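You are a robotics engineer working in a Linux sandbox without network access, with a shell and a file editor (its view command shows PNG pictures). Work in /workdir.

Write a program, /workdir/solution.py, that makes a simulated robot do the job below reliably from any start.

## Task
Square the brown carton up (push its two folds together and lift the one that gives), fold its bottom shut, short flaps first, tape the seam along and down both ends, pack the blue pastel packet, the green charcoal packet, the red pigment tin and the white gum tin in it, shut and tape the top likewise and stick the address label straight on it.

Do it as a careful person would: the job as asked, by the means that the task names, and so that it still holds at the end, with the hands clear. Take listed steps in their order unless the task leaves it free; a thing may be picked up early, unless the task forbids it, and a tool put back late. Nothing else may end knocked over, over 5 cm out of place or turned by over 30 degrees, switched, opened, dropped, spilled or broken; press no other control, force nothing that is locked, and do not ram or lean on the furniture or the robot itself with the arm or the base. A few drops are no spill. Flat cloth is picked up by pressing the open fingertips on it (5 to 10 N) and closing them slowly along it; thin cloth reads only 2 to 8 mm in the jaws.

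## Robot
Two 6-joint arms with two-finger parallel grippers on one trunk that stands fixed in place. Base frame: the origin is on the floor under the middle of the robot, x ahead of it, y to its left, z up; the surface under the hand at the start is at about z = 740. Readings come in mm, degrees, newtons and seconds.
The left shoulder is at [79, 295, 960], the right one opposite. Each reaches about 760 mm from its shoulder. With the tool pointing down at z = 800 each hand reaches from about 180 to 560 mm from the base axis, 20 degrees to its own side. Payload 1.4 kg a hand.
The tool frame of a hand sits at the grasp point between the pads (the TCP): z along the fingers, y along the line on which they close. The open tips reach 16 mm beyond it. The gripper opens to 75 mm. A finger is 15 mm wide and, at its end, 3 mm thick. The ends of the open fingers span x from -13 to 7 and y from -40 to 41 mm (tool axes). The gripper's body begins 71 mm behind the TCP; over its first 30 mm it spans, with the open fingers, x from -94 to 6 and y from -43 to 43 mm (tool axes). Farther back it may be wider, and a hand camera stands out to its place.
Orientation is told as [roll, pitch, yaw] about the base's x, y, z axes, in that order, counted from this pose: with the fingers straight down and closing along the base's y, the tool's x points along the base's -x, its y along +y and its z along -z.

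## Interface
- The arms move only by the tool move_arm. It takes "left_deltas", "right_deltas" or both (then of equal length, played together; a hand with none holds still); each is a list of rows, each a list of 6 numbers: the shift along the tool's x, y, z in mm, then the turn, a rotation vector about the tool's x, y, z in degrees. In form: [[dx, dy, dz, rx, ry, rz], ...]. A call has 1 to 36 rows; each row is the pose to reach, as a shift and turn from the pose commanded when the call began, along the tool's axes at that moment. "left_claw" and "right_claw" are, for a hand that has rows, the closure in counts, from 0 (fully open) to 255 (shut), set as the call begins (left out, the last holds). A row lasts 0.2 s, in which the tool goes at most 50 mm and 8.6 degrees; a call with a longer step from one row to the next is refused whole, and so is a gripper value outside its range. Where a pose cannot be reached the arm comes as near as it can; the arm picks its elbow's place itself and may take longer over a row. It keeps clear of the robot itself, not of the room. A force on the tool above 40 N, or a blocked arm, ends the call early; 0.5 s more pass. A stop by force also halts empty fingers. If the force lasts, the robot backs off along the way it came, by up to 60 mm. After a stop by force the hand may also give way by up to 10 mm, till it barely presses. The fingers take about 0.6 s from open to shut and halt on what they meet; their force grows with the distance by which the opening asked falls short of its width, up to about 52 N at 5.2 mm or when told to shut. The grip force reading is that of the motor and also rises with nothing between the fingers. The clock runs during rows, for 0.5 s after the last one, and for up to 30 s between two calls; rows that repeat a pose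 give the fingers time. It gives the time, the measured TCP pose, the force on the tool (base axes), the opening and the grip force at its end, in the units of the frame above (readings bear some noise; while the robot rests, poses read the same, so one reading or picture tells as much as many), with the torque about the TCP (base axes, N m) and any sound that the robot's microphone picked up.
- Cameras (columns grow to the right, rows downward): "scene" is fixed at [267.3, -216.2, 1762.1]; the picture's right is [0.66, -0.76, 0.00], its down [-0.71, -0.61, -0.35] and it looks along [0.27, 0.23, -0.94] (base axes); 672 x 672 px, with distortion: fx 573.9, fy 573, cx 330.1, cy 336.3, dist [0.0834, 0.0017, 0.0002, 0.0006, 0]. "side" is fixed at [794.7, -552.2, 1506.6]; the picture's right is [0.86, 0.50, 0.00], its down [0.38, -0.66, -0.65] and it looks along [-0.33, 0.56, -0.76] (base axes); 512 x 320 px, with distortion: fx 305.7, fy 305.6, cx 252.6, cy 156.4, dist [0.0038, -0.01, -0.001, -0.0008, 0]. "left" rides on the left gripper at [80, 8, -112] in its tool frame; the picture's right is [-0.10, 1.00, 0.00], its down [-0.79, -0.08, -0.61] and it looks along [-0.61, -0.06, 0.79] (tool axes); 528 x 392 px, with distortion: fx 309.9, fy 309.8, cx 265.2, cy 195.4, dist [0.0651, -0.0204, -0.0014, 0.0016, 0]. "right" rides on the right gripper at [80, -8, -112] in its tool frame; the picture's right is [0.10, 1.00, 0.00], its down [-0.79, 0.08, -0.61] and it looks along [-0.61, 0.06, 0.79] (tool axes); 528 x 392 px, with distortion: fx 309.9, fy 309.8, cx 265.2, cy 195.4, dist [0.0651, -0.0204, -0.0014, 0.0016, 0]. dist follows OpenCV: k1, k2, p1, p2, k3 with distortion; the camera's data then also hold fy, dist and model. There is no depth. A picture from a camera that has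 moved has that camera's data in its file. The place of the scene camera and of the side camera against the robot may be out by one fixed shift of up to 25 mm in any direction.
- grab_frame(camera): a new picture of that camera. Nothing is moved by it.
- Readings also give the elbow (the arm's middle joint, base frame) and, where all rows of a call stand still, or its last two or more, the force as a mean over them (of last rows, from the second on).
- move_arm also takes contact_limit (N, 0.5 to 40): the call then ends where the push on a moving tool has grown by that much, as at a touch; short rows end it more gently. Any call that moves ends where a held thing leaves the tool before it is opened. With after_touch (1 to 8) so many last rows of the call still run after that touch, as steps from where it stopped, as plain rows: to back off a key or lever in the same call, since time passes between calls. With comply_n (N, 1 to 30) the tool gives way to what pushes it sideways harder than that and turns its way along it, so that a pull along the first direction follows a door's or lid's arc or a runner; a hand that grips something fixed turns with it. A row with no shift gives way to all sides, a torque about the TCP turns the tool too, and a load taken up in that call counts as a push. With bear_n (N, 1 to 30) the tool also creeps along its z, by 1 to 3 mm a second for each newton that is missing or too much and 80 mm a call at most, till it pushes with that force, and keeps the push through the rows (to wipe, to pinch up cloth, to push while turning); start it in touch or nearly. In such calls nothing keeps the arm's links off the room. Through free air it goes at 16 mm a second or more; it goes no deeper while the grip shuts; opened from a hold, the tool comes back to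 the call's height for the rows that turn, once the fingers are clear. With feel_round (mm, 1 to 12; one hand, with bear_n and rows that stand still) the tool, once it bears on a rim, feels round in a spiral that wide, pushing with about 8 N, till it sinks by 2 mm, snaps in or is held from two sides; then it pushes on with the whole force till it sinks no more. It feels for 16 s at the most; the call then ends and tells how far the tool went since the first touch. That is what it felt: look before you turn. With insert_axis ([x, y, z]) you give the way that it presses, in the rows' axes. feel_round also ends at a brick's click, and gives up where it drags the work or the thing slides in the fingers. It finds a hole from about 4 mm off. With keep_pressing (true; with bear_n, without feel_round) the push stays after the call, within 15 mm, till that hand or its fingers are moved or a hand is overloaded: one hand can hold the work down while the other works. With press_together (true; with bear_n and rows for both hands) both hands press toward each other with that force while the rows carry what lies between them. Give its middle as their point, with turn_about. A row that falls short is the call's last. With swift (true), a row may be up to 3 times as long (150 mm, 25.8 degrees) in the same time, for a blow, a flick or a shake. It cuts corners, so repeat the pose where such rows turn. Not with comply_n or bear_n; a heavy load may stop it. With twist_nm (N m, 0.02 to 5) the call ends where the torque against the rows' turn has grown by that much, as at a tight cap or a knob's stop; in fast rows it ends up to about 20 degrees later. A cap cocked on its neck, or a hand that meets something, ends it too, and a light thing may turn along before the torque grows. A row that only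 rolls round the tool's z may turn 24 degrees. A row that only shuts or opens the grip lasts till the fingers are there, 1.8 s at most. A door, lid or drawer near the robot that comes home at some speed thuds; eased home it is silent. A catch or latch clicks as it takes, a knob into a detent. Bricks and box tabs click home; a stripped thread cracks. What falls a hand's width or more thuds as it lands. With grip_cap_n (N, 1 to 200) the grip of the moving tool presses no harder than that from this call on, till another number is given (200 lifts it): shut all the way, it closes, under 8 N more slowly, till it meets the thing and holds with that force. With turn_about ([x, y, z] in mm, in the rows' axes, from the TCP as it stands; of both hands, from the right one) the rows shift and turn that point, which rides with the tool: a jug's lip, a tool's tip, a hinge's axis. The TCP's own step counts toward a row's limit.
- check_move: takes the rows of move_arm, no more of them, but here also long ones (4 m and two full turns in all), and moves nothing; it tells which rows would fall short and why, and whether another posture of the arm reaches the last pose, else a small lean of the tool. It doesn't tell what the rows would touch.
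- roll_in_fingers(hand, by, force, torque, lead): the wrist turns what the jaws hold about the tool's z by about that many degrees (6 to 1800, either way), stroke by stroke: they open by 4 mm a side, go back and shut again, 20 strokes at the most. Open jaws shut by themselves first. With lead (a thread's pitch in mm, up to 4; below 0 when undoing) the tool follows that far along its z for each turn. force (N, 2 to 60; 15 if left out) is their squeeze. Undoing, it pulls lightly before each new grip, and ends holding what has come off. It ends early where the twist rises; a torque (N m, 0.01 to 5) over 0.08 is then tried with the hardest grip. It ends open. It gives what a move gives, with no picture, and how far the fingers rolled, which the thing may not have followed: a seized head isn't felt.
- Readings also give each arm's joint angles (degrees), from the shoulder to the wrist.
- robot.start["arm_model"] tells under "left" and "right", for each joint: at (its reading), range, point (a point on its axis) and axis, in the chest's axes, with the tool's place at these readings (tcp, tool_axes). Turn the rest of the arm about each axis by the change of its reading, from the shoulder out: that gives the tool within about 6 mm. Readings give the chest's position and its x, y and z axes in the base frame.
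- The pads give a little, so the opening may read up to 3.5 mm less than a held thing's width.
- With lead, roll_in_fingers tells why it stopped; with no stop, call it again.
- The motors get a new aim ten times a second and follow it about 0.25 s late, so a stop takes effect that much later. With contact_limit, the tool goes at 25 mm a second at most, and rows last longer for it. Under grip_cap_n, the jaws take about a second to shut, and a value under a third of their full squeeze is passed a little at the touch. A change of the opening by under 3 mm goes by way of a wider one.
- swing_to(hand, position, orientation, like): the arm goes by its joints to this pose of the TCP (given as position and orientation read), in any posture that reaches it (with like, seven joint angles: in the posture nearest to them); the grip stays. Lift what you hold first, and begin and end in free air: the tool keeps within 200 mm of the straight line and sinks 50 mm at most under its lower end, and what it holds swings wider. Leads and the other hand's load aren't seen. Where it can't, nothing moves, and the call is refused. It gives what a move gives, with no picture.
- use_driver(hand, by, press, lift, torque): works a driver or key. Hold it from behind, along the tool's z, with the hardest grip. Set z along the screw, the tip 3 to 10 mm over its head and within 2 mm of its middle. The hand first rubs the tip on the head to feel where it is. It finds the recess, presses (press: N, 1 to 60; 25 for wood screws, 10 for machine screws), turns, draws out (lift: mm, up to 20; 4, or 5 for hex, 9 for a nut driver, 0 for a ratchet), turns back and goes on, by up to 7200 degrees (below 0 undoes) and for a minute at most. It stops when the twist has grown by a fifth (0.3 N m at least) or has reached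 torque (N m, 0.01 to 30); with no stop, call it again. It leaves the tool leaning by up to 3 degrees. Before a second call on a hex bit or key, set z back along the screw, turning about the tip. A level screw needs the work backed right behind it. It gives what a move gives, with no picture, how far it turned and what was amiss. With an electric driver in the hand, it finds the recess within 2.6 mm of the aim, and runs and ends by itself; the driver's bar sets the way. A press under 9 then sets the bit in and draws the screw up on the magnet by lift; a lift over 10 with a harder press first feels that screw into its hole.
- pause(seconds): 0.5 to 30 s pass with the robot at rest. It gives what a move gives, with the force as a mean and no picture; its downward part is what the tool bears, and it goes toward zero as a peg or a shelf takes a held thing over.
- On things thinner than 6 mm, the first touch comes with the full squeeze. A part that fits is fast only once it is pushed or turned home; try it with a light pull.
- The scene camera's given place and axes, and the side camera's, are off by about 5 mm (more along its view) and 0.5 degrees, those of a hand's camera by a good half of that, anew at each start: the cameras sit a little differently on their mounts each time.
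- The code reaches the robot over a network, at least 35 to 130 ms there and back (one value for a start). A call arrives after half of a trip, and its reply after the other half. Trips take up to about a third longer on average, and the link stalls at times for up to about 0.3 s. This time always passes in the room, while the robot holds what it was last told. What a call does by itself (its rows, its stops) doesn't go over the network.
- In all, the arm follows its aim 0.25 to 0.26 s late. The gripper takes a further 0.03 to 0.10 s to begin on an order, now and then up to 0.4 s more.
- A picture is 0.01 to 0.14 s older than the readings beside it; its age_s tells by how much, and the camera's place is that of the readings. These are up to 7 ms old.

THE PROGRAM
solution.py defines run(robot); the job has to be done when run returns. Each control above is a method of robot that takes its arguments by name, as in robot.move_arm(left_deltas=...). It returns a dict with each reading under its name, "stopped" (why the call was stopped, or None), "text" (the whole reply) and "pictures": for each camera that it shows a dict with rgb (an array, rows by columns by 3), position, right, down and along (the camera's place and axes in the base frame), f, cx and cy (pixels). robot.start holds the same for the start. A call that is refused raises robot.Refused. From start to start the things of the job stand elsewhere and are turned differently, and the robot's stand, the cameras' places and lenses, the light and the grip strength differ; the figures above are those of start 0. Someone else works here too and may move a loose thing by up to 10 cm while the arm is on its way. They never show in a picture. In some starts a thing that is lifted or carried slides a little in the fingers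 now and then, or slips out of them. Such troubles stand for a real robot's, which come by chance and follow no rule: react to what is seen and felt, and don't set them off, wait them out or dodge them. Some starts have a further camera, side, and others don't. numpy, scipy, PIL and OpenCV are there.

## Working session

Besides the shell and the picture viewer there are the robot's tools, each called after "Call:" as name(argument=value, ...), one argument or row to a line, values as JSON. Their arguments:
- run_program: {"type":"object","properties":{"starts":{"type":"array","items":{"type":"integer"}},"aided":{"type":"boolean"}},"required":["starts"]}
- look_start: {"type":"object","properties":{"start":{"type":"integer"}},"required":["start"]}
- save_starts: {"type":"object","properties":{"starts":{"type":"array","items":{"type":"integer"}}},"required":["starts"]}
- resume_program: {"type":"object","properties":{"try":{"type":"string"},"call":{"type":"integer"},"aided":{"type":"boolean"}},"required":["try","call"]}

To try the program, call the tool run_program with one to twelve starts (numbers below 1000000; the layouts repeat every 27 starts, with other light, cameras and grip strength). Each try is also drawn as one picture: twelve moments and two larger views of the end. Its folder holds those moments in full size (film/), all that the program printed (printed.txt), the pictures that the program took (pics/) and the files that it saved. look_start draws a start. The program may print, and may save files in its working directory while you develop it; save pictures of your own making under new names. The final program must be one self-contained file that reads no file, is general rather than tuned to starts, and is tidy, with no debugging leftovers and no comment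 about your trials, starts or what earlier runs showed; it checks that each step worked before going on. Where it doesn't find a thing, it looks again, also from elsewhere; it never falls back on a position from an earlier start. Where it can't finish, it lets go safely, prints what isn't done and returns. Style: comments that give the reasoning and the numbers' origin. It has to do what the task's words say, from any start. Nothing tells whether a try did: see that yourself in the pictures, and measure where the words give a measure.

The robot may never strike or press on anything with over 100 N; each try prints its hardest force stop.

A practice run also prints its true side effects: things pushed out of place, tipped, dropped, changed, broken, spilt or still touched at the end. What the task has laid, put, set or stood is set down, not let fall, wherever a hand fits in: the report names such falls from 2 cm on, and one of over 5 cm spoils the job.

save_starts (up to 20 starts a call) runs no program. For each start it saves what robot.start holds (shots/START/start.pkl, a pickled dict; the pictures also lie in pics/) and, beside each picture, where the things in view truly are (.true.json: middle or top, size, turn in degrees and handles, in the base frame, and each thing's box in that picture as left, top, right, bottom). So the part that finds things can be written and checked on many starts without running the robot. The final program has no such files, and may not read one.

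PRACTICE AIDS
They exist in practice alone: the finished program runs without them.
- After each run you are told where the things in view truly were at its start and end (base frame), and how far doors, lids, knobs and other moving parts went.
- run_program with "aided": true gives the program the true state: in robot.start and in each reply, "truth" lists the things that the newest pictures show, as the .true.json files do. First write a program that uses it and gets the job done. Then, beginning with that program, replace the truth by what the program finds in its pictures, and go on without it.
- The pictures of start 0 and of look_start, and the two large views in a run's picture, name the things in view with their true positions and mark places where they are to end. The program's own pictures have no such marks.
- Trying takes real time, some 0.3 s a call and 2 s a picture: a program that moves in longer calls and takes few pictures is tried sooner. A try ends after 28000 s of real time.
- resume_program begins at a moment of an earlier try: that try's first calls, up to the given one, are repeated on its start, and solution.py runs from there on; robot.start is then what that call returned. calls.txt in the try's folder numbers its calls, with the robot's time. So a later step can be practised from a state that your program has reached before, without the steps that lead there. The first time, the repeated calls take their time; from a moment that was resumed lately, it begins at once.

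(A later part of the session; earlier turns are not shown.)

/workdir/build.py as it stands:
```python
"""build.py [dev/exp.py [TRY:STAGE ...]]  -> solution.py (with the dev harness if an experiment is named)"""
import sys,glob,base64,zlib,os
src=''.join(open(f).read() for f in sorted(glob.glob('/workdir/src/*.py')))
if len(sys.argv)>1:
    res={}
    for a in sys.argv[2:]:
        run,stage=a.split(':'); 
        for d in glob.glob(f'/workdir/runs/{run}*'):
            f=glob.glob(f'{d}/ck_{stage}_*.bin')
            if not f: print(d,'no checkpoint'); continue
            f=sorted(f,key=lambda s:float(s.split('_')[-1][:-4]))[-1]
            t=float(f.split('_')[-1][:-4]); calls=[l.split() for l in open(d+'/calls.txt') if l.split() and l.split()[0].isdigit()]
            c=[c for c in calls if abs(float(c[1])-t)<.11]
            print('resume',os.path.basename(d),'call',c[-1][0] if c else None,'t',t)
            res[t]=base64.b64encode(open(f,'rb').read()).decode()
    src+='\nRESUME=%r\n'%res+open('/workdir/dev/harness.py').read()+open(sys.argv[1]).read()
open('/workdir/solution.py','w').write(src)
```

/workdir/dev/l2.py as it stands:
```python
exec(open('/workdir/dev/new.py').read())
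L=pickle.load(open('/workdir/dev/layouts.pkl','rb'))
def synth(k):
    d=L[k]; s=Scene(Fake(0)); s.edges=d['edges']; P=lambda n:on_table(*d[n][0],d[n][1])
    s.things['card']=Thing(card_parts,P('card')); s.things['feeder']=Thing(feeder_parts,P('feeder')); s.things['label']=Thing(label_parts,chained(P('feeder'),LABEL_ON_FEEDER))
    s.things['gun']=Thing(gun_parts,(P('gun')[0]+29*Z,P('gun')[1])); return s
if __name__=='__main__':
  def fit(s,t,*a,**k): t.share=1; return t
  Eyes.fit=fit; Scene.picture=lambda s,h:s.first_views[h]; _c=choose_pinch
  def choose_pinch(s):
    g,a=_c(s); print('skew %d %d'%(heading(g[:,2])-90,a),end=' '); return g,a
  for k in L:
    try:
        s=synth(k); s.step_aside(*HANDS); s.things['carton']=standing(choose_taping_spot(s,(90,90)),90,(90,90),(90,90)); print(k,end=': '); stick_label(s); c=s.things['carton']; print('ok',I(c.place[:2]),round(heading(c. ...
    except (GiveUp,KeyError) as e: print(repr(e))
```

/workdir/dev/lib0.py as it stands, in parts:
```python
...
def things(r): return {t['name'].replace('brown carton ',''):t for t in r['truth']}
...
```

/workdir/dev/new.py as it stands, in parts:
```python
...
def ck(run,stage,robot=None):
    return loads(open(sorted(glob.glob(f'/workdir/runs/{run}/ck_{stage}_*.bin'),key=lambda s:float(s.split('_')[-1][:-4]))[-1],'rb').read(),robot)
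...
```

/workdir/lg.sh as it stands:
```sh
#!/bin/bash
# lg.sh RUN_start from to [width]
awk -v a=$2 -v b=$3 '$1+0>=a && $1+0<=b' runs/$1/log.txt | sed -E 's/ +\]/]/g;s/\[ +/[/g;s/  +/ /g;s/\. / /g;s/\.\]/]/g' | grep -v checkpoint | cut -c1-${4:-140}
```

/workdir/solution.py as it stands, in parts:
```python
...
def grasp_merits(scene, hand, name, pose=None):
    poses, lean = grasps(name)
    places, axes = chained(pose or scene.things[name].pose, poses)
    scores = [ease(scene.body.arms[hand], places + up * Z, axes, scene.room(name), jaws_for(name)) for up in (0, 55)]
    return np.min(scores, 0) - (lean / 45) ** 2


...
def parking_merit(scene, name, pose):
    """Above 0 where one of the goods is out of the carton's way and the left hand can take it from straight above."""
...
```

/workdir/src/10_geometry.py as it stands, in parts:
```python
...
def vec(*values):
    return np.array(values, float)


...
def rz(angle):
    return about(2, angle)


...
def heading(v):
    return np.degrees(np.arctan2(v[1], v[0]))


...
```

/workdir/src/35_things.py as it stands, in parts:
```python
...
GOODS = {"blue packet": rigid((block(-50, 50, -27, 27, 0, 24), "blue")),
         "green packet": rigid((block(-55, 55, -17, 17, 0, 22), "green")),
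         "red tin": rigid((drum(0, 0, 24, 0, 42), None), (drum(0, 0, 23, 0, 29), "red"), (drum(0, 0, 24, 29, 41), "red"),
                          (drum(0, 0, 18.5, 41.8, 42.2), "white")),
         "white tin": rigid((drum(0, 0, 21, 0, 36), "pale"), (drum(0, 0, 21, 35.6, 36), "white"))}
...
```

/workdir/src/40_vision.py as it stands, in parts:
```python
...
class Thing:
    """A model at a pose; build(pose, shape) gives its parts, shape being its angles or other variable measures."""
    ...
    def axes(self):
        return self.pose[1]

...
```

```bash
cd /workdir && for x in "056_start2 580 612" "067_start20 698 725" "069_start11 550 575" "071_start27 255 285" "074_start34 658 682" "078_start37 712 740" "078_start38 644 670"; do set -- $x; echo "== $1"; awk -v a=$2 -v b=$3 '$1>a&&$1<b' runs/$1/moves.txt | grep -av "draw_back" | sed 's/R [0-9].*; L/L/' | cut -c1-110 | head -9; ./lg.sh $1 $2 $3 100 | grep -a fit; done; cat dev/harness.py | head -150
```

```text
== 056_start2
602.0 fit 1 share 0.94 [506.8 337.8 740] 11.7 moved [-2 3.4 0] 
== 067_start20
698.1 settle<take L 349,192,786 e -2,0,1 F -1,-1,-2 ft 0,-1,2 o 62 lag 11;
699.7 settle<take L 353,193,783 e 3,1,-2 F 0,-1,-2 ft 2,0,0 o 59 lag 5;
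700.7 settle<take L 349,192,785 e -1,0,0 F 0,0,2 ft 4,-1,-2 o 58 lag 10;
702.3 take<shift_good L 348,193,747 e -2,0,0 F 0,-1,-3 ft 0,0,2 o 58 lag 6;
707.3 grip<take L 349,192,744 e -1,0,-3 F 0,-1,-1 ft 0,0,0 o 0 lag 5;
708.3 take<shift_good L 349,192,765 e -1,0,2 F 1,2,6 ft 0,-1,-1 o 0 lag 13;
715.9 grip<recover L 364,189,829 e -1,-1,-1 F 0,1,3 ft 3,0,-1 o 75 lag 6;
717.4 travel<hunt R 264,-568,1081 e 0,1,-2 F 0,1,-1 ft -2,2,-4 o 15 lag 4;
720.1 travel<look L 337,150,998 e 4,0,1 F -1,-1,-3 ft -4,1,-2 o 75 lag 1;
720.1 fit 1 share 0.85 [420 186.6 740] 44.6 moved [-2 -1.4 0] 
723.2 fit 1 share 0.90 [418.6 187.9 740] 44.9 moved [-1.4 1.3 0] 
== 069_start11
551.8 take<pack L 495,324,743 e -1,-1,-2 F -1,0,-4 ft 1,0,2 o 75 lag 16;
554.5 grip<take L 496,326,742 e -1,1,-2 F -1,0,-3 ft 0,0,5 o 54 lag 16;
555.7 take<pack L 496,325,758 e 0,0,-3 F 0,0,7 ft 1,0,-3 o 54 lag 22;
556.7 pack<attempt L 499,325,796 e 3,0,0 F 0,0,7 ft 0,0,-1 o 54 lag 17;
557.9 travel<pack L 507,309,818 e 0,0,0 F 0,0,0 ft 0,0,2 o 29 lag 0;
565.9 grip<recover L 488,337,884 e -11,13,-15 F 0,-2,8 ft -1,-1,-2 o 75 lag 25;
567.9 travel<hunt R 282,-555,1072 e -1,1,-2 F 1,1,-1 ft -2,2,-3 o 15 lag 7;
572.8 travel<look L 323,273,975 e -1,3,-1 F -1,-3,3 ft 2,-3,1 o 75 lag 5;
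572.8 fit 1 share 0.85 [500.1 324.9 740] 3.0 moved [6.1 0.9 0] 
== 071_start27
256.2 settle<take L 686,77,785 e -2,0,-3 F -1,0,0 ft -8,4,2 o 66 lag 17 q3 48;
257.9 take<shift_good L 692,70,757 e 4,-7,7 F 7,-2,-9 ft 0,-1,4 o 66 lag 33 q3 49;
262.3 grip<take L 687,71,746 e -1,-6,-4 F 4,-2,-6 ft -5,1,2 o 0 lag 20 q3 50;
263.7 take<shift_good L 687,70,769 e -1,-6,3 F -3,1,4 ft 0,0,-3 o 0 lag 30 q3 48;
271.6 grip<recover L 689,63,915 e -9,1,-2 F -1,0,1 ft 8,-2,0 o 75 lag 18 q3 52;
273.1 travel<hunt R 276,-554,1076 e 2,-3,1 F 1,-1,-1 ft -2,3,-3 o 75 lag 13 q3 95;
276.6 travel<look L 534,168,960 e -1,1,1 F -1,0,3 ft 6,-2,2 o 75 lag 14 q3 63;
279.4 travel<look L 540,41,919 e -1,-1,-3 F 0,-1,2 ft 0,0,2 o 75 lag 9 q3 86;
282.3 travel<look L 552,261,867 e -2,5,-1 F -3,0,3 ft 5,-1,-1 o 75 lag 12 q3 99;
== 074_start34
658.6 take<pack L 329,461,744 e 0,-2,-1 F 1,2,-7 ft 0,0,2 o 75 lag 7 q3 131;
661.2 grip<take L 330,462,744 e 2,-1,-1 F 1,2,-8 ft 0,-1,4 o 54 lag 9 q3 131;
662.4 take<pack L 331,461,758 e 2,-2,-3 F -1,-1,5 ft 0,-1,-3 o 54 lag 15 q3 130;
663.4 pack<attempt L 336,462,794 e 7,-2,-2 F -1,-2,5 ft 0,0,-3 o 54 lag 12 q3 127;
665.8 travel<pack L 494,315,886 e 0,0,0 F 0,0,-2 ft 1,1,-2 o 28 lag 0 q3 92;
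673.6 grip<recover L 486,330,975 e 4,4,5 F -1,0,0 ft 5,0,2 o 75 lag 5 q3 98;
675.6 travel<hunt R 263,-563,1079 e -2,2,-4 F 1,1,0 ft -3,1,-4 o 15 lag 7 q3 95;
678.2 travel<look L 422,362,1080 e 0,2,5 F -3,-3,3 ft 0,0,-2 o 75 lag 10 q3 95;
678.2 fit 1 share 0.80 [425 419.1 740] 101.1 moved [-1 3.1 0] 
== 078_start37
712.9 settle<take L 478,359,794 e -1,1,0 F 0,1,1 ft -6,0,0 o 72 lag 5 q3 75;
714.5 take<pack L 480,359,759 e 2,1,3 F 0,1,-7 ft 0,-1,1 o 72 lag 14 q3 78;
717.4 grip<take L 481,360,758 e 2,2,2 F -1,1,-6 ft -1,0,4 o 47 lag 14 q3 78;
718.4 take<pack L 480,359,769 e 1,1,-3 F 0,1,3 ft 0,0,-3 o 47 lag 23 q3 76;
719.4 pack<attempt L 483,360,808 e 4,3,1 F 0,0,5 ft 0,0,0 o 48 lag 18 q3 74;
720.5 travel<pack L 491,346,827 e 0,0,0 F 0,0,-1 ft 0,1,2 o 27 lag 0 q3 72;
728.8 grip<recover L 476,361,893 e -8,5,-16 F -1,0,6 ft 0,0,0 o 75 lag 24 q3 78;
730.9 travel<hunt R 276,-564,1085 e 0,-2,-1 F 1,0,0 ft -2,2,-4 o 15 lag 11 q3 95;
733.9 travel<look L 366,393,985 e -1,0,0 F -1,-1,3 ft 3,1,2 o 75 lag 7 q3 106;
733.9 fit 1 share 0.75 [486.7 356.7 740] 0.0 moved [0.7 0.7 0] 
736.5 fit 1 share 0.77 [486 358.7 740] 0.0 moved [-0.7 1.9 0] 
== 078_start38
644.6 take<pack L 495,323,746 e 0,0,1 F -1,0,-5 ft 0,1,2 o 75 lag 16 q3 68;
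647.5 grip<take L 495,323,744 e 0,0,-1 F -1,0,-5 ft 0,0,4 o 54 lag 14 q3 68;
648.5 take<pack L 497,323,757 e 2,0,-4 F 0,0,5 ft -1,1,-3 o 54 lag 24 q3 66;
649.6 pack<attempt L 500,322,799 e 5,-1,3 F 0,0,5 ft 0,0,-2 o 47 lag 16 q3 63;
650.5 travel<pack L 500,319,800 e 0,0,0 F 0,0,-1 ft 4,0,0 o 27 lag 0 q3 63;
659.1 grip<recover L 503,328,897 e -2,4,-2 F -1,0,1 ft -2,0,-1 o 75 lag 11 q3 68;
661.1 travel<hunt R 281,-554,1077 e 0,0,-2 F 0,1,-1 ft -1,3,-4 o 15 lag 5 q3 95;
664.5 travel<look L 313,374,927 e -1,1,-2 F 0,1,3 ft 4,2,0 o 75 lag 9 q3 105;
667.1 travel<take L 491,316,799 e -2,-5,-1 F 0,1,3 ft -7,0,0 o 75 lag 10 q3 65;
664.5 fit 1 share 0.85 [492.8 321 740] 1.4 moved [6.8 1 0] 
667.1 fit 1 share 0.94 [494.6 324 740] 1.2 moved [1.8 3 0] 
import pickle,io,zlib,base64,sys,time,traceback,types
np.set_printoptions(precision=1,suppress=True,linewidth=170)
_G=globals(); LOG=[]; TRUTH={}; NOW=[0.]; VIEWS=[]
def _names():
    N={id(v):k for k,v in _G.items() if isinstance(v,(type,types.FunctionType))}
    N.update({id(v):('GOODS',k) for k,v in GOODS.items()}); return N
def dumps(o):
    N=_names(); f=io.BytesIO()
    class P(pickle.Pickler):
        def persistent_id(s,x):
            if isinstance(x,Spy): return 'ROBOT'
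            if isinstance(x,(type,types.FunctionType)) and id(x) in N and getattr(x,'__module__','')==__name__: return N[id(x)]
    P(f).dump(o); return zlib.compress(f.getvalue(),3)
def loads(b,robot=None):
    class U(pickle.Unpickler):
        def persistent_load(s,k): return robot if k=='ROBOT' else GOODS[k[1]] if isinstance(k,tuple) else _G[k]
    return U(io.BytesIO(zlib.decompress(b))).load()
def _vget(s):
    d=dict(s.__dict__); d['gain']=(s.image[...,:3].mean((0,1))/s.rgb.mean((0,1))); del d['image']; d['rgb']=cv2.imencode('.jpg',s.rgb[...,::-1],[1,97])[1]; d['free']=cv2.imencode('.png',s.free.astype('u1'))[1]; return d
def _vset(s,d):
    s.__dict__.update(d); s.rgb=cv2.imdecode(d['rgb'],1)[...,::-1]; s.free=cv2.imdecode(d['free'],0)>0; s.image=cv2.GaussianBlur((s.rgb*d['gain']).astype('f4'),(0,0),.8)
    s.image=np.dstack([s.image,table_brightness(s.image,s.free)])
View.__getstate__=_vget; View.__setstate__=_vset
def log(*a):
    with open('log.txt','a') as f: print('%.1f'%NOW[0],*a,file=f)
class Spy:
    def __init__(s,r): s.r=r; s.start=r.start; s.Refused=r.Refused; s.take(r.start)
    def take(s,rep):
        NOW[0]=rep.get('time_s',NOW[0])
        for t in rep.get('truth',[]) or []: TRUTH[t['name']]=dict(t,t=NOW[0])
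    def __getattr__(s,n):
        def call(**k):
            rep=getattr(s.r,n)(**k); s.take(rep)
            odd=[x for x in rep if 'out of reach' in x]
            if rep.get('stopped') or odd: log('STOP',rep.get('stopped'),[(x,rep[x]) for x in odd],[np.round(rep.get(h+'_joint angles'))for h in HANDS])
            if rep.get('heard'): log('heard',rep['heard'])
            return rep
        return call
def checkpoint(scene,stage):
    scene.body.reply={k:v for k,v in scene.body.reply.items() if k!='pictures'}
    open('ck_%s_%.2f.bin'%(stage,NOW[0]),'wb').write(dumps(scene)); log('== checkpoint',stage)
def restore(robot):
    for t,b in sorted(RESUME.items(),key=lambda x:abs(x[0]-robot.start['time_s'])):
        if abs(t-robot.start['time_s'])<2: return loads(base64.b64decode(b),robot)
def run(robot):
    robot=Spy(robot); scene=restore(robot) or Scene(robot)
    try: main(scene)
    except Exception: print('FAILED at',NOW[0],traceback.format_exc().strip().split('\n')[-1]); log(' < '.join('%s:%d'%(f.name,f.lineno) for f in traceback.extract_tb(sys.exc_info()[2])[::-1] if f.name!='g'))
    open('views.bin','wb').write(dumps((VIEWS,TRUTH)))
TN={'blue packet':'blue pastel packet','green packet':'green charcoal packet','red tin':'red pigment tin','white tin':'white gum tin','carton':'brown carton','gun':'red tape gun','label':'address label'}
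def traced(name):
    f=_G[name]
    def g(*a,**k):
        log('>',name,*[x for x in a if isinstance(x,(str,int,float))])
        try: return f(*a,**k)
        except GiveUp as e: log('!',name,e); raise
    g.__name__=name; _G[name]=g
_fit=Eyes.fit
def fit(s,thing,views,*a,**k):
    r=_fit(s,thing,views,*a,**k); log('fit',len(views),'share %.2f'%r.share,r.place,'%.1f'%heading(r.axes[:,0]),'moved',r.place-thing.place,r.shape if len(r.shape) else ''); return r
if 'NOLOG' not in _G: Eyes.fit=fit
def tr(name):
    t=TRUTH.get(TN.get(name,name)); return t and (t['centre'],t.get('yaw'),t.get('tilt'),round(NOW[0]-t['t']))
def ctruth():
    A=[];B=[];DA=[];DB=[]; T={k[13:]:v for k,v in TRUTH.items() if k.startswith('brown carton ') and v['t']>=NOW[0]-.5}
    for s_,(a,w,h,ax) in dict(front=(0,-86.75,50.5,[1,0,0]),back=(0,86.75,50.5,[-1,0,0]),left=(-121.75,0,47,[0,0,-1]),right=(121.75,0,47,[0,0,1])).items():
        for e,sg in(('bottom',-1),('top',1)):
            t=T.get('%s %s flap'%(s_,e))
            if t:
                A.append([a,sg*h,w]);B.append(t['pivot'])
                if w: DA.append(np.array(ax)*sg*100); DB.append(np.array(t['axis'])*100)
    ang={"".join(w[0] for w in k.split()):round(t["now"],1) for k,t in sorted(T.items()) if "now" in t and k!="back wall" and abs(t["now"])>0.8}
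    if len(A)<3: return None,None,ang
    A=np.array(A,float);B=np.array(B,float); R=Rotation.align_vectors(np.vstack([B-B.mean(0)]+DB),np.vstack([A-A.mean(0)]+DA))[0].as_matrix()
    return B.mean(0)-R@A.mean(0),R,ang
def I(a): return ','.join(str(int(round(x))) for x in a)
def pr(body,tag='',hands=HANDS,cam='scene'):
    body.robot.grab_frame(camera=cam); c,R,ang=ctruth(); s=tag
    for h in hands: p=body.pose(h)[0]; s+=' %s %s e %s F %s'%(h[0].upper(),I(p),I(p-body.aim(h).place),I(body.felt(h)))
    if c is not None: s+=' | c %s hd %.0f up %s'%(I(c),heading(R[:,0]),I(100*R[2]))
    log(s,' '.join('%s=%g'%x for x in ang.items()))
WATCH=[0]; _move=Body.move
def move(s,goals,*a,**k):
    _move(s,goals,*a,**k)
    if WATCH[0] and sys._getframe(1).f_code.co_name in WATCH[0]: pr(s,'',list(goals))
Body.move=move
_picture=Scene.picture
def picture(s,hand):
    v=_picture(s,hand)
    if 'NOLOG' not in _G:
        f=sys._getframe(1); names=[]
        while f and len(names)<4: names.append(f.f_code.co_name); f=f.f_back
        VIEWS.append((NOW[0],names,dumps((v,{h:a.errors for h,a in s.body.arms.items()},s.eyes.cov,s.things))))
    return v
Scene.picture=picture
_send=Body.send
def send(s,commands,*a,**k):
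    r=_send(s,commands,*a,**k)
    if 'NOLOG' not in _G:
        f=sys._getframe(1); names=[]
        while f and len(names)<2:
            if f.f_code.co_name not in('play','move','g','follow','send'): names.append(f.f_code.co_name)
            f=f.f_back
        with open('moves.txt','a') as o: print('%.1f'%NOW[0],'<'.join(names),*['%s %s e %s F %s ft %s o %.0f lag %.0f q3 %.0f;'%(h[0].upper(),I(s.pose(h)[0]),I(s.pose(h)[0]-s.aim(h).place),I(s.felt(h)),I(s.reply[h+'_ft_force']),s.opening(h),norm(nominal_chain(h,s.drives[h].sent).place-nominal_chain(h,s.q(h)).place),s.q(h)[2]) for h in commands],file=o)
    return r
Body.send=sendawk: fatal: cannot open file `runs/056_start2/moves.txt' for reading: No such file or directory
```

```bash
cd /workdir && cat dev/new.py | head -60; cat > dev/t23.py <<'E'
exec(open('/workdir/dev/new.py').read())
s=ck('078_start39','07')
for n in GOODS: print(n,s.things[n].place,heading(s.things[n].axes[:,0]),parking_merit(s,n,s.things[n].pose))
t=s.things['blue packet']; s.things['blue packet']=Thing(t.build,(vec(373.3,324.9,740),rz(104.3)))
print(parking_merit(s,'blue packet',s.things['blue packet'].pose), grasp_merits(s,'left','blue packet').max())
E
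python dev/t23.py; cat dev/flow.py; cat mk.sh
```

```text
import glob,pickle,json,time,sys,os
RESUME={}; NOLOG=1
for f_ in sorted(glob.glob('/workdir/src/*.py'))+['/workdir/dev/harness.py']: exec(compile(open(f_).read(),f_,'exec'))
np.set_printoptions(precision=2,suppress=True,linewidth=170)
def log(*a): print(*a)
def cam_of(p):
    U,_,V=np.linalg.svd(np.array([p['right'],p['down'],p['along']]).T); return np.array(p['position'],float),U@V
def draw(view,m,scale=1):
    im=np.ascontiguousarray(view.rgb[...,::-1]).copy(); im[~view.free]=im[~view.free]*.6+np.array([60,0,0])
    im=cv2.resize(im,None,fx=scale,fy=scale,interpolation=cv2.INTER_CUBIC)
    if m is not None:
        for p,v in zip(*m.points): cv2.circle(im,tuple(((p+.5)*scale-.5).round().astype(int)),1,(0,255,0) if v>.4 else (0,0,255),-1)
        cv2.putText(im,'%.2f'%m.share,(5,20),0,.6,(0,255,255),2)
    return im
def sheet(ims,cols,name='v/a.png',w=None):
    if w: ims=[cv2.resize(i,(w,int(w*i.shape[0]/i.shape[1])),interpolation=cv2.INTER_AREA) for i in ims]
    ims=ims+[0*ims[0]]*(-len(ims)%cols); cv2.imwrite('/workdir/'+name,np.vstack([np.hstack(ims[i:i+cols]) for i in range(0,len(ims),cols)]))
def ori(o): return Rotation.from_euler('xyz',o,degrees=True).as_matrix()@DOWN
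def load36(k,arms):
    d=pickle.load(open(f'/workdir/runs/036_start{k}/data.pkl','rb'))
    V=[View(e['pic'],arms[e['h']],np.array(e['r'][e['h']+'_joint angles'])[JOINTS],75) for e in d['D']]
    return V,{t['name']:t for e in [d['start']]+[e['g'] for e in d['D']] for t in e['truth']}
def ck(run,stage,robot=None):
    return loads(open(sorted(glob.glob(f'/workdir/runs/{run}/ck_{stage}_*.bin'),key=lambda s:float(s.split('_')[-1][:-4]))[-1],'rb').read(),robot)
def saved(run): return loads(open(f'/workdir/runs/{run}/views.bin','rb').read())
class Fake:
    """ideal robot without a world, for trying the planning"""
    Refused=RuntimeError
    def __init__(s,k=0,start=None):
        s.start=start or pickle.load(open(f'/workdir/shots/{k}/start.pkl','rb')); s.r=dict(s.start,stopped=None); s.t=0
        s.cmd={h:np.array(s.start[h+'_joint angles'])[JOINTS] for h in HANDS}; s.trace=[]
    def move_arm(s,**k):
        for h in HANDS:
            if h+'_deltas' in k:
                rows=np.array(k[h+'_deltas']); n=len(rows); c=nominal_chain(h,s.cmd[h]); P=stepped((c.place,c.axes),rows)
                s.cmd[h]=q=nominal_joints(h,P[0][-1],P[1][-1])[0]; s.r[h+'_joint angles']=np.insert(q,2,0)
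            if h+'_claw' in k: s.r[h+'_opening']=75*(1-k[h+'_claw']/255)
        s.t+=.2*n+.6; return dict(s.r)
    def check_move(s,**k): return {'text':''}
    def swing_to(s,**k): return dict(s.r)
    def pause(s,seconds): s.t+=seconds; return dict(s.r)
    def grab_frame(s,camera): return s.start
def crop(v,cam,c,r,S=420,m=None):
    px,d=v.project(cam,np.array(c,float)); h=r*v.focal[0]/d
    M=np.array([[S/2/h,0,S/2-px[0]*S/2/h],[0,S/2/h,S/2-px[1]*S/2/h]])
    im=cv2.warpAffine(np.ascontiguousarray(v.rgb[...,::-1]),M,(S,S),flags=cv2.INTER_CUBIC)
    if m is not None:
        for p,w in zip(*m.points): cv2.circle(im,tuple((M[:,:2]@p+M[:,2]).round().astype(int)),2,(0,255,0) if w>.4 else (255,0,255),-1)
        cv2.putText(im,'%.2f'%m.share,(5,20),0,.6,(0,255,255),2)
    return im
def load37(k):
    V,T=saved(f'037_start{k}'); arms={h:Arm(h) for h in HANDS}; E=Eyes(arms)
    arms['left'].errors,arms['right'].errors,E.cov=pickle.load(open(f'/workdir/dev/cal{k}.pkl','rb')); return V,T,E
blue packet [340. 350. 740.] 105.00000000000001 1.0
green packet [490. 350. 740.] 59.99999999999999 0.9575198888778687
red tin [420. 390. 740.] 29.999999999999996 0.9181400537490845
white tin [490. 230. 740.] 75.0 1.1446527261386905
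-0.20000000298023224 -0.0817912205811797
for n in('spread_long_flaps','draw_near','shift_good','drag','press_open','crease','carry_carton','ready_gun','take_gun','put_gun','pack','recover','find_carton','take_label','tape_seam'): traced(n)
WATCH[0]=('roll',)
_ag=Body.agree
def agree(s,h):
    a=s.q(h); _ag(s,h); log('agree',h,s.drives[h].sure,s.q(h)-a,s.q(h)-s.drives[h].aim)
Body.agree=agree
_al=Body.allowed
def allowed(s,h,g):
    r=_al(s,h,g); log('allowed',r,s.q('left').round()); return r
Body.allowed=allowed
def lt():
    t=TRUTH.get('address label'); c,R,_=ctruth()
    if not t or c is None: return None
    U=rz(heading(R[:,0])); return 'label',I((t['centre']-c)@U),'yaw',round(wrap(t['yaw']-heading(R[:,0]),180)),'tilt',t['tilt'],t['foot_top_z'],round(NOW[0]-t['t'])
def stages(scene,upto=99):
    for k,(name,f) in enumerate(JOB[:upto]):
        if k>=getattr(scene,'done',0):
            attempt(scene,f); scene.done=k+1; checkpoint(scene,'%02d'%k); pr(scene.body,name,[])
    log(lt())
_ts=tape_shows
def tape_shows(s,h):
    r=_ts(s,h); log('tape_shows',h,r); return r
#!/bin/bash
# mk.sh 'main body' [RUN:stage...]
b="$1"; shift; (cat dev/flow.py; printf 'def main(scene):\n    s=scene; %s\n' "$b") > dev/x.py; python build.py dev/x.py "$@"
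```

```bash
cd /workdir && cat src/80_folding.py; cat dev/t19.py; for r in 35 36 40; do grep -aE -A3 -B1 'spread_long|STOP|!' runs/078_start$r/log.txt | grep -av " fit " | cut -c1-330 | head -24; done
```

```text
# ---------------------------------------------------------------- moving and folding the standing carton

# How far from the middle of an end wall the fingertips may press: 13 mm are left to its edges.
TIP_FIELD = vec(WIDTH, HEIGHT) / 2 - 13
# How far from the walls they begin and end.
STAND_OFF = 22
# With all its flaps open the carton is so floppy that shut fingertips, pushed together, would fold it flat again.
# Opened so far, the two fingertips of each hand keep its end walls square.
SQUARING_JAWS = 60


def floppy(carton):
    return carton.shape[1:].max() < 60


def carrying_ways(scene, poses, opening=0):
    """Places and orientations of the fingertips that go through the poses with the end walls."""
    thing, ways = scene.things["carton"], {}
    rooms = [Room(scene.parts("carton") + thing.build(pose, thing.shape)) for pose in poses]
    # The carton can swing on the fingertips as on a spindle, and would topple on if it landed rolled too far.
    # So the hands roll only 72 % of the way, and they press where it hangs at that angle by its own weight.
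    rolls = np.degrees(np.arccos(np.clip([pose[1][2] @ poses[0][1][2] for pose in poses], -1, 1)))
    frames = [pose[1] @ about(0, 0.28 * roll) for pose, roll in zip(poses, rolls)]
    volumes = [(part.shape.half.prod(), corners_of(part).mean(0)) for part in thing.parts()]
    centre = (np.average([middle for _, middle in volumes], 0, [volume for volume, _ in volumes]) - thing.place) @ thing.axes
    levels = (centre + np.outer(np.arange(50, -1, -2) * (rolls[-1] > 45), frames[-1][2]))[:, 1:]
    level = levels[np.argmax((np.abs(levels) < TIP_FIELD).all(1))]
    for hand in HANDS:
        choices = cone(-SIDE[hand] * X, 70)
        own, score = flat_on(choices, X) if opening else choices
        places = [pose[0] + pose[1] @ vec(SIDE[hand] * (LENGTH / 2 + BOARD + 4), *level) for pose in poses]
        worst = np.zeros(len(own))
        for k, gap in [(0, STAND_OFF), (-1, STAND_OFF), *[(k, 0) for k in range(len(poses))]]:
            able = np.isfinite(worst)
            worst[able] = np.minimum(worst[able], ease(scene.body.arms[hand], places[k] + SIDE[hand] * gap * frames[k][:, 0],
                                                       frames[k] @ own[able], rooms[k], opening, touching=True))
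        k = best_of(score + worst, f"press on the carton's {hand} end")
        ways[hand] = [(place, frame @ own[k]) for place, frame in zip(places, frames)]
    return ways


def carry_carton(scene, poses, squeeze=6):
    """Take the carton through the poses, its end walls pressed between the hands."""
    body, thing = scene.body, scene.things["carton"]
    opening = SQUARING_JAWS * floppy(thing)
    ways = carrying_ways(scene, poses, opening)

    def at(k, gap=0, push=0):
        inward = {hand: -SIDE[hand] * poses[k][1][:, 0] for hand in HANDS}
        return {hand: Goal(ways[hand][k][0] - gap * inward[hand], ways[hand][k][1], push * inward[hand]) for hand in HANDS}

    def follow(*stages, **options):
        body.move({hand: [stage[hand] for stage in stages] for hand in HANDS}, **options)

    body.travel(at(0, STAND_OFF), scene.room(), dict.fromkeys(HANDS, opening))
    scene.carton_doubts = [thing, Thing(thing.build, poses[-1], thing.shape)]
    body.settle(*HANDS)
    follow(at(0, 6), at(0), at(0, 0, squeeze), rows=3)
    follow(*[at(k, 0, squeeze) for k in range(1, len(poses))], step=10, rows=3)
    scene.things["carton"] = scene.carton_doubts[-1]
    follow(at(-1), at(-1, 8), at(-1, STAND_OFF), rows=3)


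def sliding_poses(thing, spot):
    axes = rz(heading(spot[1][:, 0]) - heading(thing.axes[:, 0])) @ thing.axes
    return list(zip(*poses_between(thing.pose, (vec(*spot[0][:2], thing.place[2]), axes), 4)))


def slide_to(scene, spot, within):
    """See that the standing carton is square and at the spot, to within so many mm at its ends."""
    for _ in range(3):
        thing = scene.things["carton"]
        poses, skewed = sliding_poses(thing, spot), floppy(thing) and abs(thing.shape[CORNER] - 89) > 5
        if norm(carried(poses[0], FOOTPRINT) - carried(poses[-1], FOOTPRINT)).max() < within and not skewed:
            return
        carry_carton(scene, poses)
        see_carton(scene, flaps=0)


def quarter_turn(thing, spot):
    """Poses in which the carton is lifted just clear of the table, rolled away from the robot, and set down at the spot."""
    corners = carried(inverse(thing.pose), outline_of(thing))
    # It is held still till it has stopped swinging, and then rolled down forward on its edge, which would jam if pushed.
    rolls, clear = vec((0, 0), *[(roll, 20) for roll in range(0, 61, 15)], *[(70, 15)] * 4, (80, 8), (90, 0)).T
    axes = rz(rolls / 90 * wrap(heading(spot[1][:, 0]) - heading(thing.axes[:, 0]))) @ thing.axes @ about(0, -rolls)
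    places = (thing.place + np.outer(ramp(rolls, 0, 70), spot[0] - thing.place)
              - np.outer(np.interp(rolls, [0, 70, 90], [0, 25, 0]), spot[1][:, 1]))
    return list(zip(np.c_[places[:, :2], TABLE + clear - (axes @ corners.T)[:, 2].min(1)], axes))


# How a pair of flaps is creased: which flap each hand takes, and at some of its angles the fingertips' distance
# from the hinge, the hand's lean, how far it may stray from that, and the push that such board needs.
# A crease springs back by over a third, so the short flaps go right in to the wall to lie level afterward.
Creasing = namedtuple("Creasing", "flaps angles radii leans spreads pushes")
SHORT = Creasing({"left": 3, "right": 1}, *vec((0, 64, 35, 45, 1.5), (25, 64, 35, 45, 2), (50, 64, 32, 45, 2.6),
                                               (75, 63, 28, 45, 3.1), (100, 61, 25, 40, 3.7), (125, 58, 20, 30, 4.2),
                                               (150, 58, 12, 22, 4.8), (162, 58, 8, 22, 5)).T)
# On an upright flap the fingertips sink toward the hinge and lose their leverage, so they begin high on the long ones.
LONG = Creasing({"left": 2, "right": 0}, *vec((0, 71, 45, 70, 2), (15, 71, 45, 70, 4), (30, 70, 45, 70, 6.5),
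                                              (45, 67, 45, 70, 7.5), (60, 64, 45, 70, 8), (75, 64, 45, 70, 8.5),
                                              (90, 64, 45, 70, 9)).T)


def folded(thing, creasing, angles):
    shape = thing.shape.copy()
    shape[TOP][list(creasing.flaps.values())] = angles
    return Thing(thing.build, thing.pose, shape)


def spreading_ways(scene, hand, k):
    """The best orientations for a hand to come down inside a long flap and bend it outward, their ease, and the goals."""
    thing, arm, goals = scene.things["carton"], scene.body.arms[hand], []
    choices, score = cone(-Z + 0.8 * SIDE[hand] * Y, 60)
    for angle, gap, up, push in ((0, 24, 45, 0), (0, 24, 0, 0), (0, 0, 0, 1), (-14, 0, 0, 3), (-27, 0, 0, 5)):
        frame = folded(thing, LONG, angle).parts()[3 * k + 2].pose
        goals.append(Goal(carried(frame, vec(0, 6 + gap, 63 + up))[0], None, -push * frame[1][:, 1]))
        able, room = np.isfinite(score), Room(scene.parts("carton") + folded(thing, LONG, angle - 4 - 5 * bool(push)).parts())
        score[able] += ease(arm, goals[-1].place, choices[able], room, touching=True) / 2
    best = np.argsort(-score)[:60]
    return choices[best], score[best], goals


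def spread_long_flaps(scene):
    """Bend both long flaps a little outward: leaning in by a mere 2 degrees, their ends bar the short flaps' way."""
    body, thing = scene.body, scene.things["carton"]
    options, merits = [[spreading_ways(scene, hand, k) for hand, k in zip(HANDS, ks)] for ks in ((0, 2), (2, 0))], []
    for left, right in options:
        balls = [arm.balls(arm.joints(goals[1].place, axes)[0], 0) for arm, (axes, _, goals) in zip(body.arms.values(), (left, right))]
        apart = ball_gap((balls[0][0][:, None], balls[0][1]), balls[1])
        merits.append(left[1][:, None] + right[1] + np.where(apart > 20, np.minimum(apart / 30, 2), -np.inf))
    option, *picks = best_of(merits, "spread the long flaps")
    ways = {hand: [goal._replace(axes=axes[pick]) for goal in goals]
            for hand, (axes, _, goals), pick in zip(HANDS, options[option], picks)}
    body.travel({hand: goals[0] for hand, goals in ways.items()}, scene.room(), dict.fromkeys(HANDS, 0))
    body.settle(*HANDS)
    scene.carton_doubts = [folded(thing, LONG, -10)]
    body.move({hand: [goals[k] for k in (1, 2, 3, 4, 4, 2, 1, 0)] for hand, goals in ways.items()}, step=12, rows=3)
    scene.things["carton"] = scene.carton_doubts[0]
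    see_carton(scene, flaps=6)


def folding_ways(scene, creasing):
    """For each hand the places, orientations and pushing directions of its fingertips on its flap."""
    thing, ways = scene.things["carton"], {}
    for hand, k in creasing.flaps.items():
        frames = [folded(thing, creasing, angle).parts()[3 * k + 2].pose for angle in creasing.angles]
        inward = thing.parts()[3 * k].pose[1][:, 1]
        places = [frame[0] + frame[1] @ vec(0, -7, radius) for frame, radius in zip(frames, creasing.radii)]
        # The fingers may lie along the flap that they bend, so it is reckoned a little further on.
        rooms = [Room([*scene.parts("carton"), *folded(thing, creasing, angle + 6).parts(), fence(thing.place, inward)])
                 for angle in creasing.angles]
        cones = [cone(cs(lean)[1] * inward - cs(lean)[0] * Z, spread) for lean, spread in zip(creasing.leans, creasing.spreads)]
        # From each place the hand must also be able to stand off.
        arm, pushing = scene.body.arms[hand], [frame[1][:, 1] for frame in frames]
        cones = [(axes, liking + np.minimum(arm.joints(place - 25 * way, axes)[1] - 6, 0) / 4)
                 for (axes, liking), place, way in zip(cones, places, pushing)]
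        ways[hand] = list(zip(places, steer(arm, places, rooms, cones), pushing))
    return ways


def crease(scene, creasing):
    """Bend two opposite flaps at once, so that the two pushes cancel, and hold them till the creases have set."""
    body, thing, ways = scene.body, scene.things["carton"], folding_ways(scene, creasing)
    angles, pushes = creasing.angles, creasing.pushes

    def at(hand, k, push=0, gap=0):
        place, axes, inward = ways[hand][k]
        return Goal(place - gap * inward, axes, push * inward)

    # A flap may lean outward, or be bent part of the way already.
    folds = {hand: thing.shape[TOP][k] for hand, k in creasing.flaps.items()}
    firsts = {hand: max(0, np.searchsorted(angles, fold) - 1) for hand, fold in folds.items()}
    body.travel({hand: at(hand, k, gap=20 + 1.2 * max(0, -folds[hand])) for hand, k in firsts.items()},
                scene.room(), dict.fromkeys(HANDS, 0))
    body.settle(*HANDS)
    rest, last = 0.62 * angles[-1], len(angles) - 1
    scene.carton_doubts = [folded(thing, creasing, pair) for pair in product(np.arange(rest, 0, -47), repeat=2)]
    body.move({hand: at(hand, k, gap=5) for hand, k in firsts.items()}, rows=3)
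    extra, first = 0, min(firsts.values())
    for stage in range(first + 1, last + 2):
        # A flap that is further on than the other is pressed at once, to keep the carton from sliding.
        ks = {hand: min(max(stage, k + 2 * (k > first)), last) for hand, k in firsts.items()}
        body.move({hand: at(hand, k, pushes[k] + extra) for hand, k in ks.items()}, rows=4)
        # The stiffness of the board is not known beforehand: what the hands lag behind is made up for.
        lags = np.array([ways[hand][k][0] - body.pose(hand)[0] for hand, k in ks.items()])
        if norm(lags).mean() > 32:
            raise GiveUp("the flaps do not give")
        extra += np.clip(0.15 * np.mean([lag @ ways[hand][k][2] for lag, (hand, k) in zip(lags, ks.items())]), -2, 2)
    body.wait(5)
    back = [k for k in range(last)[::-1] if angles[k] > rest - 30]
    body.move({hand: [*[at(hand, k, 0.4 * pushes[k] * (angles[k] > rest + 10), 4) for k in back], at(hand, back[-1], gap=25)]
               for hand in HANDS}, rows=3)
    scene.things["carton"] = scene.carton_doubts[0]
__name__='x'; exec(open('/workdir/dev/l2.py').read())
def fit(s,t,*a,**k): t.share=1; return t
Eyes.fit=fit; Scene.picture=lambda s,h:s.first_views[h]; log=lambda *a:None
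_q=Body.q; Body.q=lambda s,h:s.drives[h].aim if hasattr(s,'drives') else _q(s,h)
_b=best_of; SC=[]
def best_of(sc,what):
    k=_b(sc,what); SC.append((what,np.asarray(sc)[k],k)); return k
for k in (list(L) if len(sys.argv)<2 else map(int,sys.argv[1:])):
    s=synth(k); s.step_aside(*HANDS); x=max(390,s.edges[0]+92); fs=on_table(x,300-np.sqrt(520**2-(x-60)**2),-90); o='%2d x %d '%(k,x)
    for dy,lower,go in((-45,(0,0),0),(45,(0,0),0),(100,(90,90),0),(-60,(90,90),0)):
        s.step_aside(*HANDS); s.things['carton']=standing((fs[0]+dy*Y,fs[1]),88,lower,(0,0)); SC.clear()
        try:
            if go: carry_carton(s,sliding_poses(s.things['carton'],fs)); o+=' carry %s'%np.round([c[1] for c in SC],1); continue
            t=s.body.robot.t
            spread_long_flaps(s)
            o+=' | spread %d %.1f %ds'%(SC[0][2][0],SC[0][1],s.body.robot.t-t); SC.clear()
            crease(s,SHORT); o+=' cr %.1f %.1f'%(min(c[1] for c in SC[:8]),min(c[1] for c in SC[8:]))
        except GiveUp as e: o+=' FAIL '+str(e)
    print(o,flush=True)
322.4 stand the carton up | c 393,-92,876 hd -91 up 0,-100,0 bbf=1.1 ftf=1.7 ltf=1 lw=86.8 rw=86.8
322.4 > spread_long_flaps
336.3 STOP None [('right hand out of reach, approached as far as the arm can', 'row 7 (row 7: the arm would meet the other arm; short by 12.0 mm and 5.0 degrees)')] [array([ 51.,  29.,   0.,  54.,  69.,  66., -70.]), array([ 22.,   3.,   0.,  48.,  83.,  67., -22.])]
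337.1 agree left True [-0.1  0.  -0.2  0.2  0.   0. ] [-0.1  0.  -0.2  0.2  0.   0. ]
338.0 agree right True [ 0.1  0.  -0.1  0.1  0.1 -0.1] [ 0.   0.  -0.1  0.1 -0.4  0.5]
349.6  L 340,-97,1040 e 3,-2,5 F -1,1,0 R 452,-106,1036 e 2,-1,1 F -1,1,-2 | c 394,-93,876 hd -90 up 0,-100,0 bbf=-7.8 fbf=-7 ftf=1.4 lw=85.7 rw=85.7
--
920.1 > spread_long_flaps
940.7  L 325,-103,956 e -2,-3,4 F -1,4,5 R 445,-99,953 e 4,0,1 F -1,1,-3 | c 387,-96,792 hd -91 up 0,100,0 bbf=90 btf=-7.4 fbf=90.2 ftf=-6.7 lw=87.7 rw=87.7
945.5 > crease
--
1149.2 > put_gun
1158.3 STOP None [('right hand out of reach, approached as far as the arm can', "row 1 (row 1: the arm can't take that pose from this posture; short by 0.0 mm and 5.0 degrees)")] [array([-50., -12.,   0.,  96.,  55.,  91.,   1.]), array([-48.,  62.,   0.,  58.,  52.,  83., 109.])]
1161.2 agree left True [0.  0.  0.  0.1 0.  0. ] [-0.1 -0.4  0.9  0.4  0.6  0.6]
1167.6 agree right True [  0.    0.9 -15.6   8.6   0.   -0.1] [ 0.2 -4.6 -0.1 -1.9  0.8 -0.3]
249.6 square the carton up | c 442,-179,828 hd -84 up -1,0,100 ltf=0.9 lw=89.1 rw=89.1
279.5 STOP None [('right hand out of reach, approached as far as the arm can', 'row 4 (row 4: the arm would meet the other arm; short by 8.0 mm and 1.0 degrees)')] [array([  41.,  -10.,    0.,   90.,   60.,   82., -111.]), array([ 53.,   9.,   0.,  82.,  75., 115., -56.])]
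279.5 agree right False [0. 0. 0. 0. 0. 0.] [0. 0. 0. 0. 0. 0.]
280.4 STOP None [('right hand out of reach, approached as far as the arm can', 'row 1 (row 1: the arm would meet the other arm; short by 29.0 mm and 3.0 degrees)')] [array([  41.,  -10.,    0.,   90.,   60.,   82., -111.]), array([ 53.,   9.,   0.,  82.,  75., 116., -56.])]
280.4 agree right False [0. 0. 0. 0. 0. 0.] [0. 0. 0. 0. 0. 0.]
281.5 STOP None [('right hand out of reach, approached as far as the arm can', 'row 1 (row 1: the arm would meet the other arm; short by 14.0 mm and 6.0 degrees)')] [array([  41.,  -10.,    0.,   90.,   60.,   82., -111.]), array([ 53.,   9.,   0.,  82.,  75., 116., -56.])]
281.5 agree right False [0. 0. 0. 0. 0. 0.] [0. 0. 0. 0. 0. 0.]
--
286.8 stand the carton up | c 387,-91,876 hd -89 up 0,-100,0 bbf=1.5 ftf=1.6 lw=88 rw=88
286.8 > spread_long_flaps
290.0 agree left True [0.1 0.  0.  0.  0.  0. ] [ 0.2  0.1 -0.2  0.6 -0.4 -0.5]
290.8 agree right True [-0.5  0.   0.3 -1.2 -0.1 -2.3] [ 0.8  0.6 -0.2  2.2  0.8  0.3]
311.4  L 332,-95,1037 e -1,-1,2 F 0,1,0 R 451,-101,1038 e 4,-1,3 F -1,1,-3 | c 385,-91,876 hd -90 up 0,-100,0 bbf=-8.9 fbf=-7.2 ftf=1.5 lw=86.5 rw=86.5
--
879.1 > spread_long_flaps
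893.9  L 338,-110,956 e 2,-3,3 F -2,4,5 R 452,-104,946 e 2,-2,-6 F -1,0,0 | c 390,-96,792 hd -89 up 0,100,0 bbf=90.1 btf=-6.4 fbf=90.2 ftf=-4.8 lw=87.7 rw=87.7
899.9 > crease
210.2 square the carton up | c 443,-163,828 hd -86 up 0,0,100 lw=89.5 rw=89.5
237.4 STOP None [('right hand out of reach, approached as far as the arm can', 'row 5 (row 5: the arm would meet the other arm; short by 34.0 mm and 6.0 degrees)')] [array([  39.,   -8.,    0.,   89.,   62.,   84., -110.]), array([ 55.,   6.,   0.,  85.,  75., 114., -52.])]
237.4 agree right False [0. 0. 0. 0. 0. 0.] [0. 0. 0. 0. 0. 0.]
--
240.1 stand the carton up | c 394,-91,876 hd -89 up 0,-100,0 bbf=2.3 ftf=1.4 lw=88.2 rw=88.2
240.1 > spread_long_flaps
243.3 agree left True [ 0.   0.4 -0.7  0.   0.   0. ] [-0.1 -0.  -0.6  0.6 -0.6 -0.4]
244.1 agree right True [ 0.1  0.  -0.1 -1.9  0.  -1.4] [ 0.  -0.1  0.2  0.2  1.3 -0.4]
267.1  L 339,-97,1041 e 1,-1,6 F -1,1,0 R 454,-100,1035 e 2,1,0 F -1,0,-1 | c 389,-93,876 hd -87 up 0,-100,0 bbf=-8 fbf=-1.4 ftf=1.3 lw=84.8 rw=84.8
--
846.3 > spread_long_flaps
852.6 STOP None [('right hand out of reach, approached as far as the arm can', 'row 17 (row 17: the arm would meet the other arm; short by 10.0 mm and 8.0 degrees)')] [array([ 52.,  23.,   0.,  84.,  42.,  71., -46.]), array([12., -7.,  0., 82., 68., 53., 26.])]
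853.4 agree left True [0.  0.  0.  0.  0.1 0. ] [0.  0.  0.  0.  0.1 0. ]
854.2 agree right True [ 0.  -0.1  0.   0.   0.   0.1] [ 0.  -0.1  0.   0.   0.  -0.2]
855.1 STOP None [('left hand out of reach, approached as far as the arm can', 'row 1 (row 1: the arm would meet the other arm; short by 3.0 mm and 1.0 degrees)')] [array([ 52.,  23.,   0.,  84.,  42.,  71., -46.]), array([12., -6.,  0., 80., 69., 53., 23.])]
855.1 ! spread_long_flaps the robot refuses the way
855.1 > recover
855.8 STOP stopped in row 1 (left hand): the arm was blocked (arm near the other arm); the commanded pose is now the measured one [] [array([ 52.,  23.,   0.,  84.,  42.,  71., -46.]), array([12., -6.,  0., 80., 70., 52., 22.])]
860.8 > spread_long_flaps
863.1 agree left True [ 0.  -0.1  0.2  0.   0.   0. ] [-0.3 -0.1 -0.2  0.8  0.6  0. ]
863.9 agree right True [0.1 0.  0.  0.  0.  0. ] [ 0.2  0.   0.1 -0.4  0.7 -0.2]
866.3 STOP None [('right hand out of reach, approached as far as the arm can', 'row 9 (row 9: the arm would meet the other arm; short by 20.0 mm and 7.0 degrees)')] [array([ 52.,  23.,   0.,  85.,  42.,  72., -46.]), array([16., -9.,  0., 79., 67., 53., -3.])]
867.1 agree left True [ 0.   0.   0.   0.  -0.1  0. ] [ 0.   0.   0.   0.  -0.1  0. ]
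867.9 agree right True [-0.1  0.   0.   0.  -0.1  0.1] [-0.1  0.  -0.1  0.  -0.1 -0.5]
```

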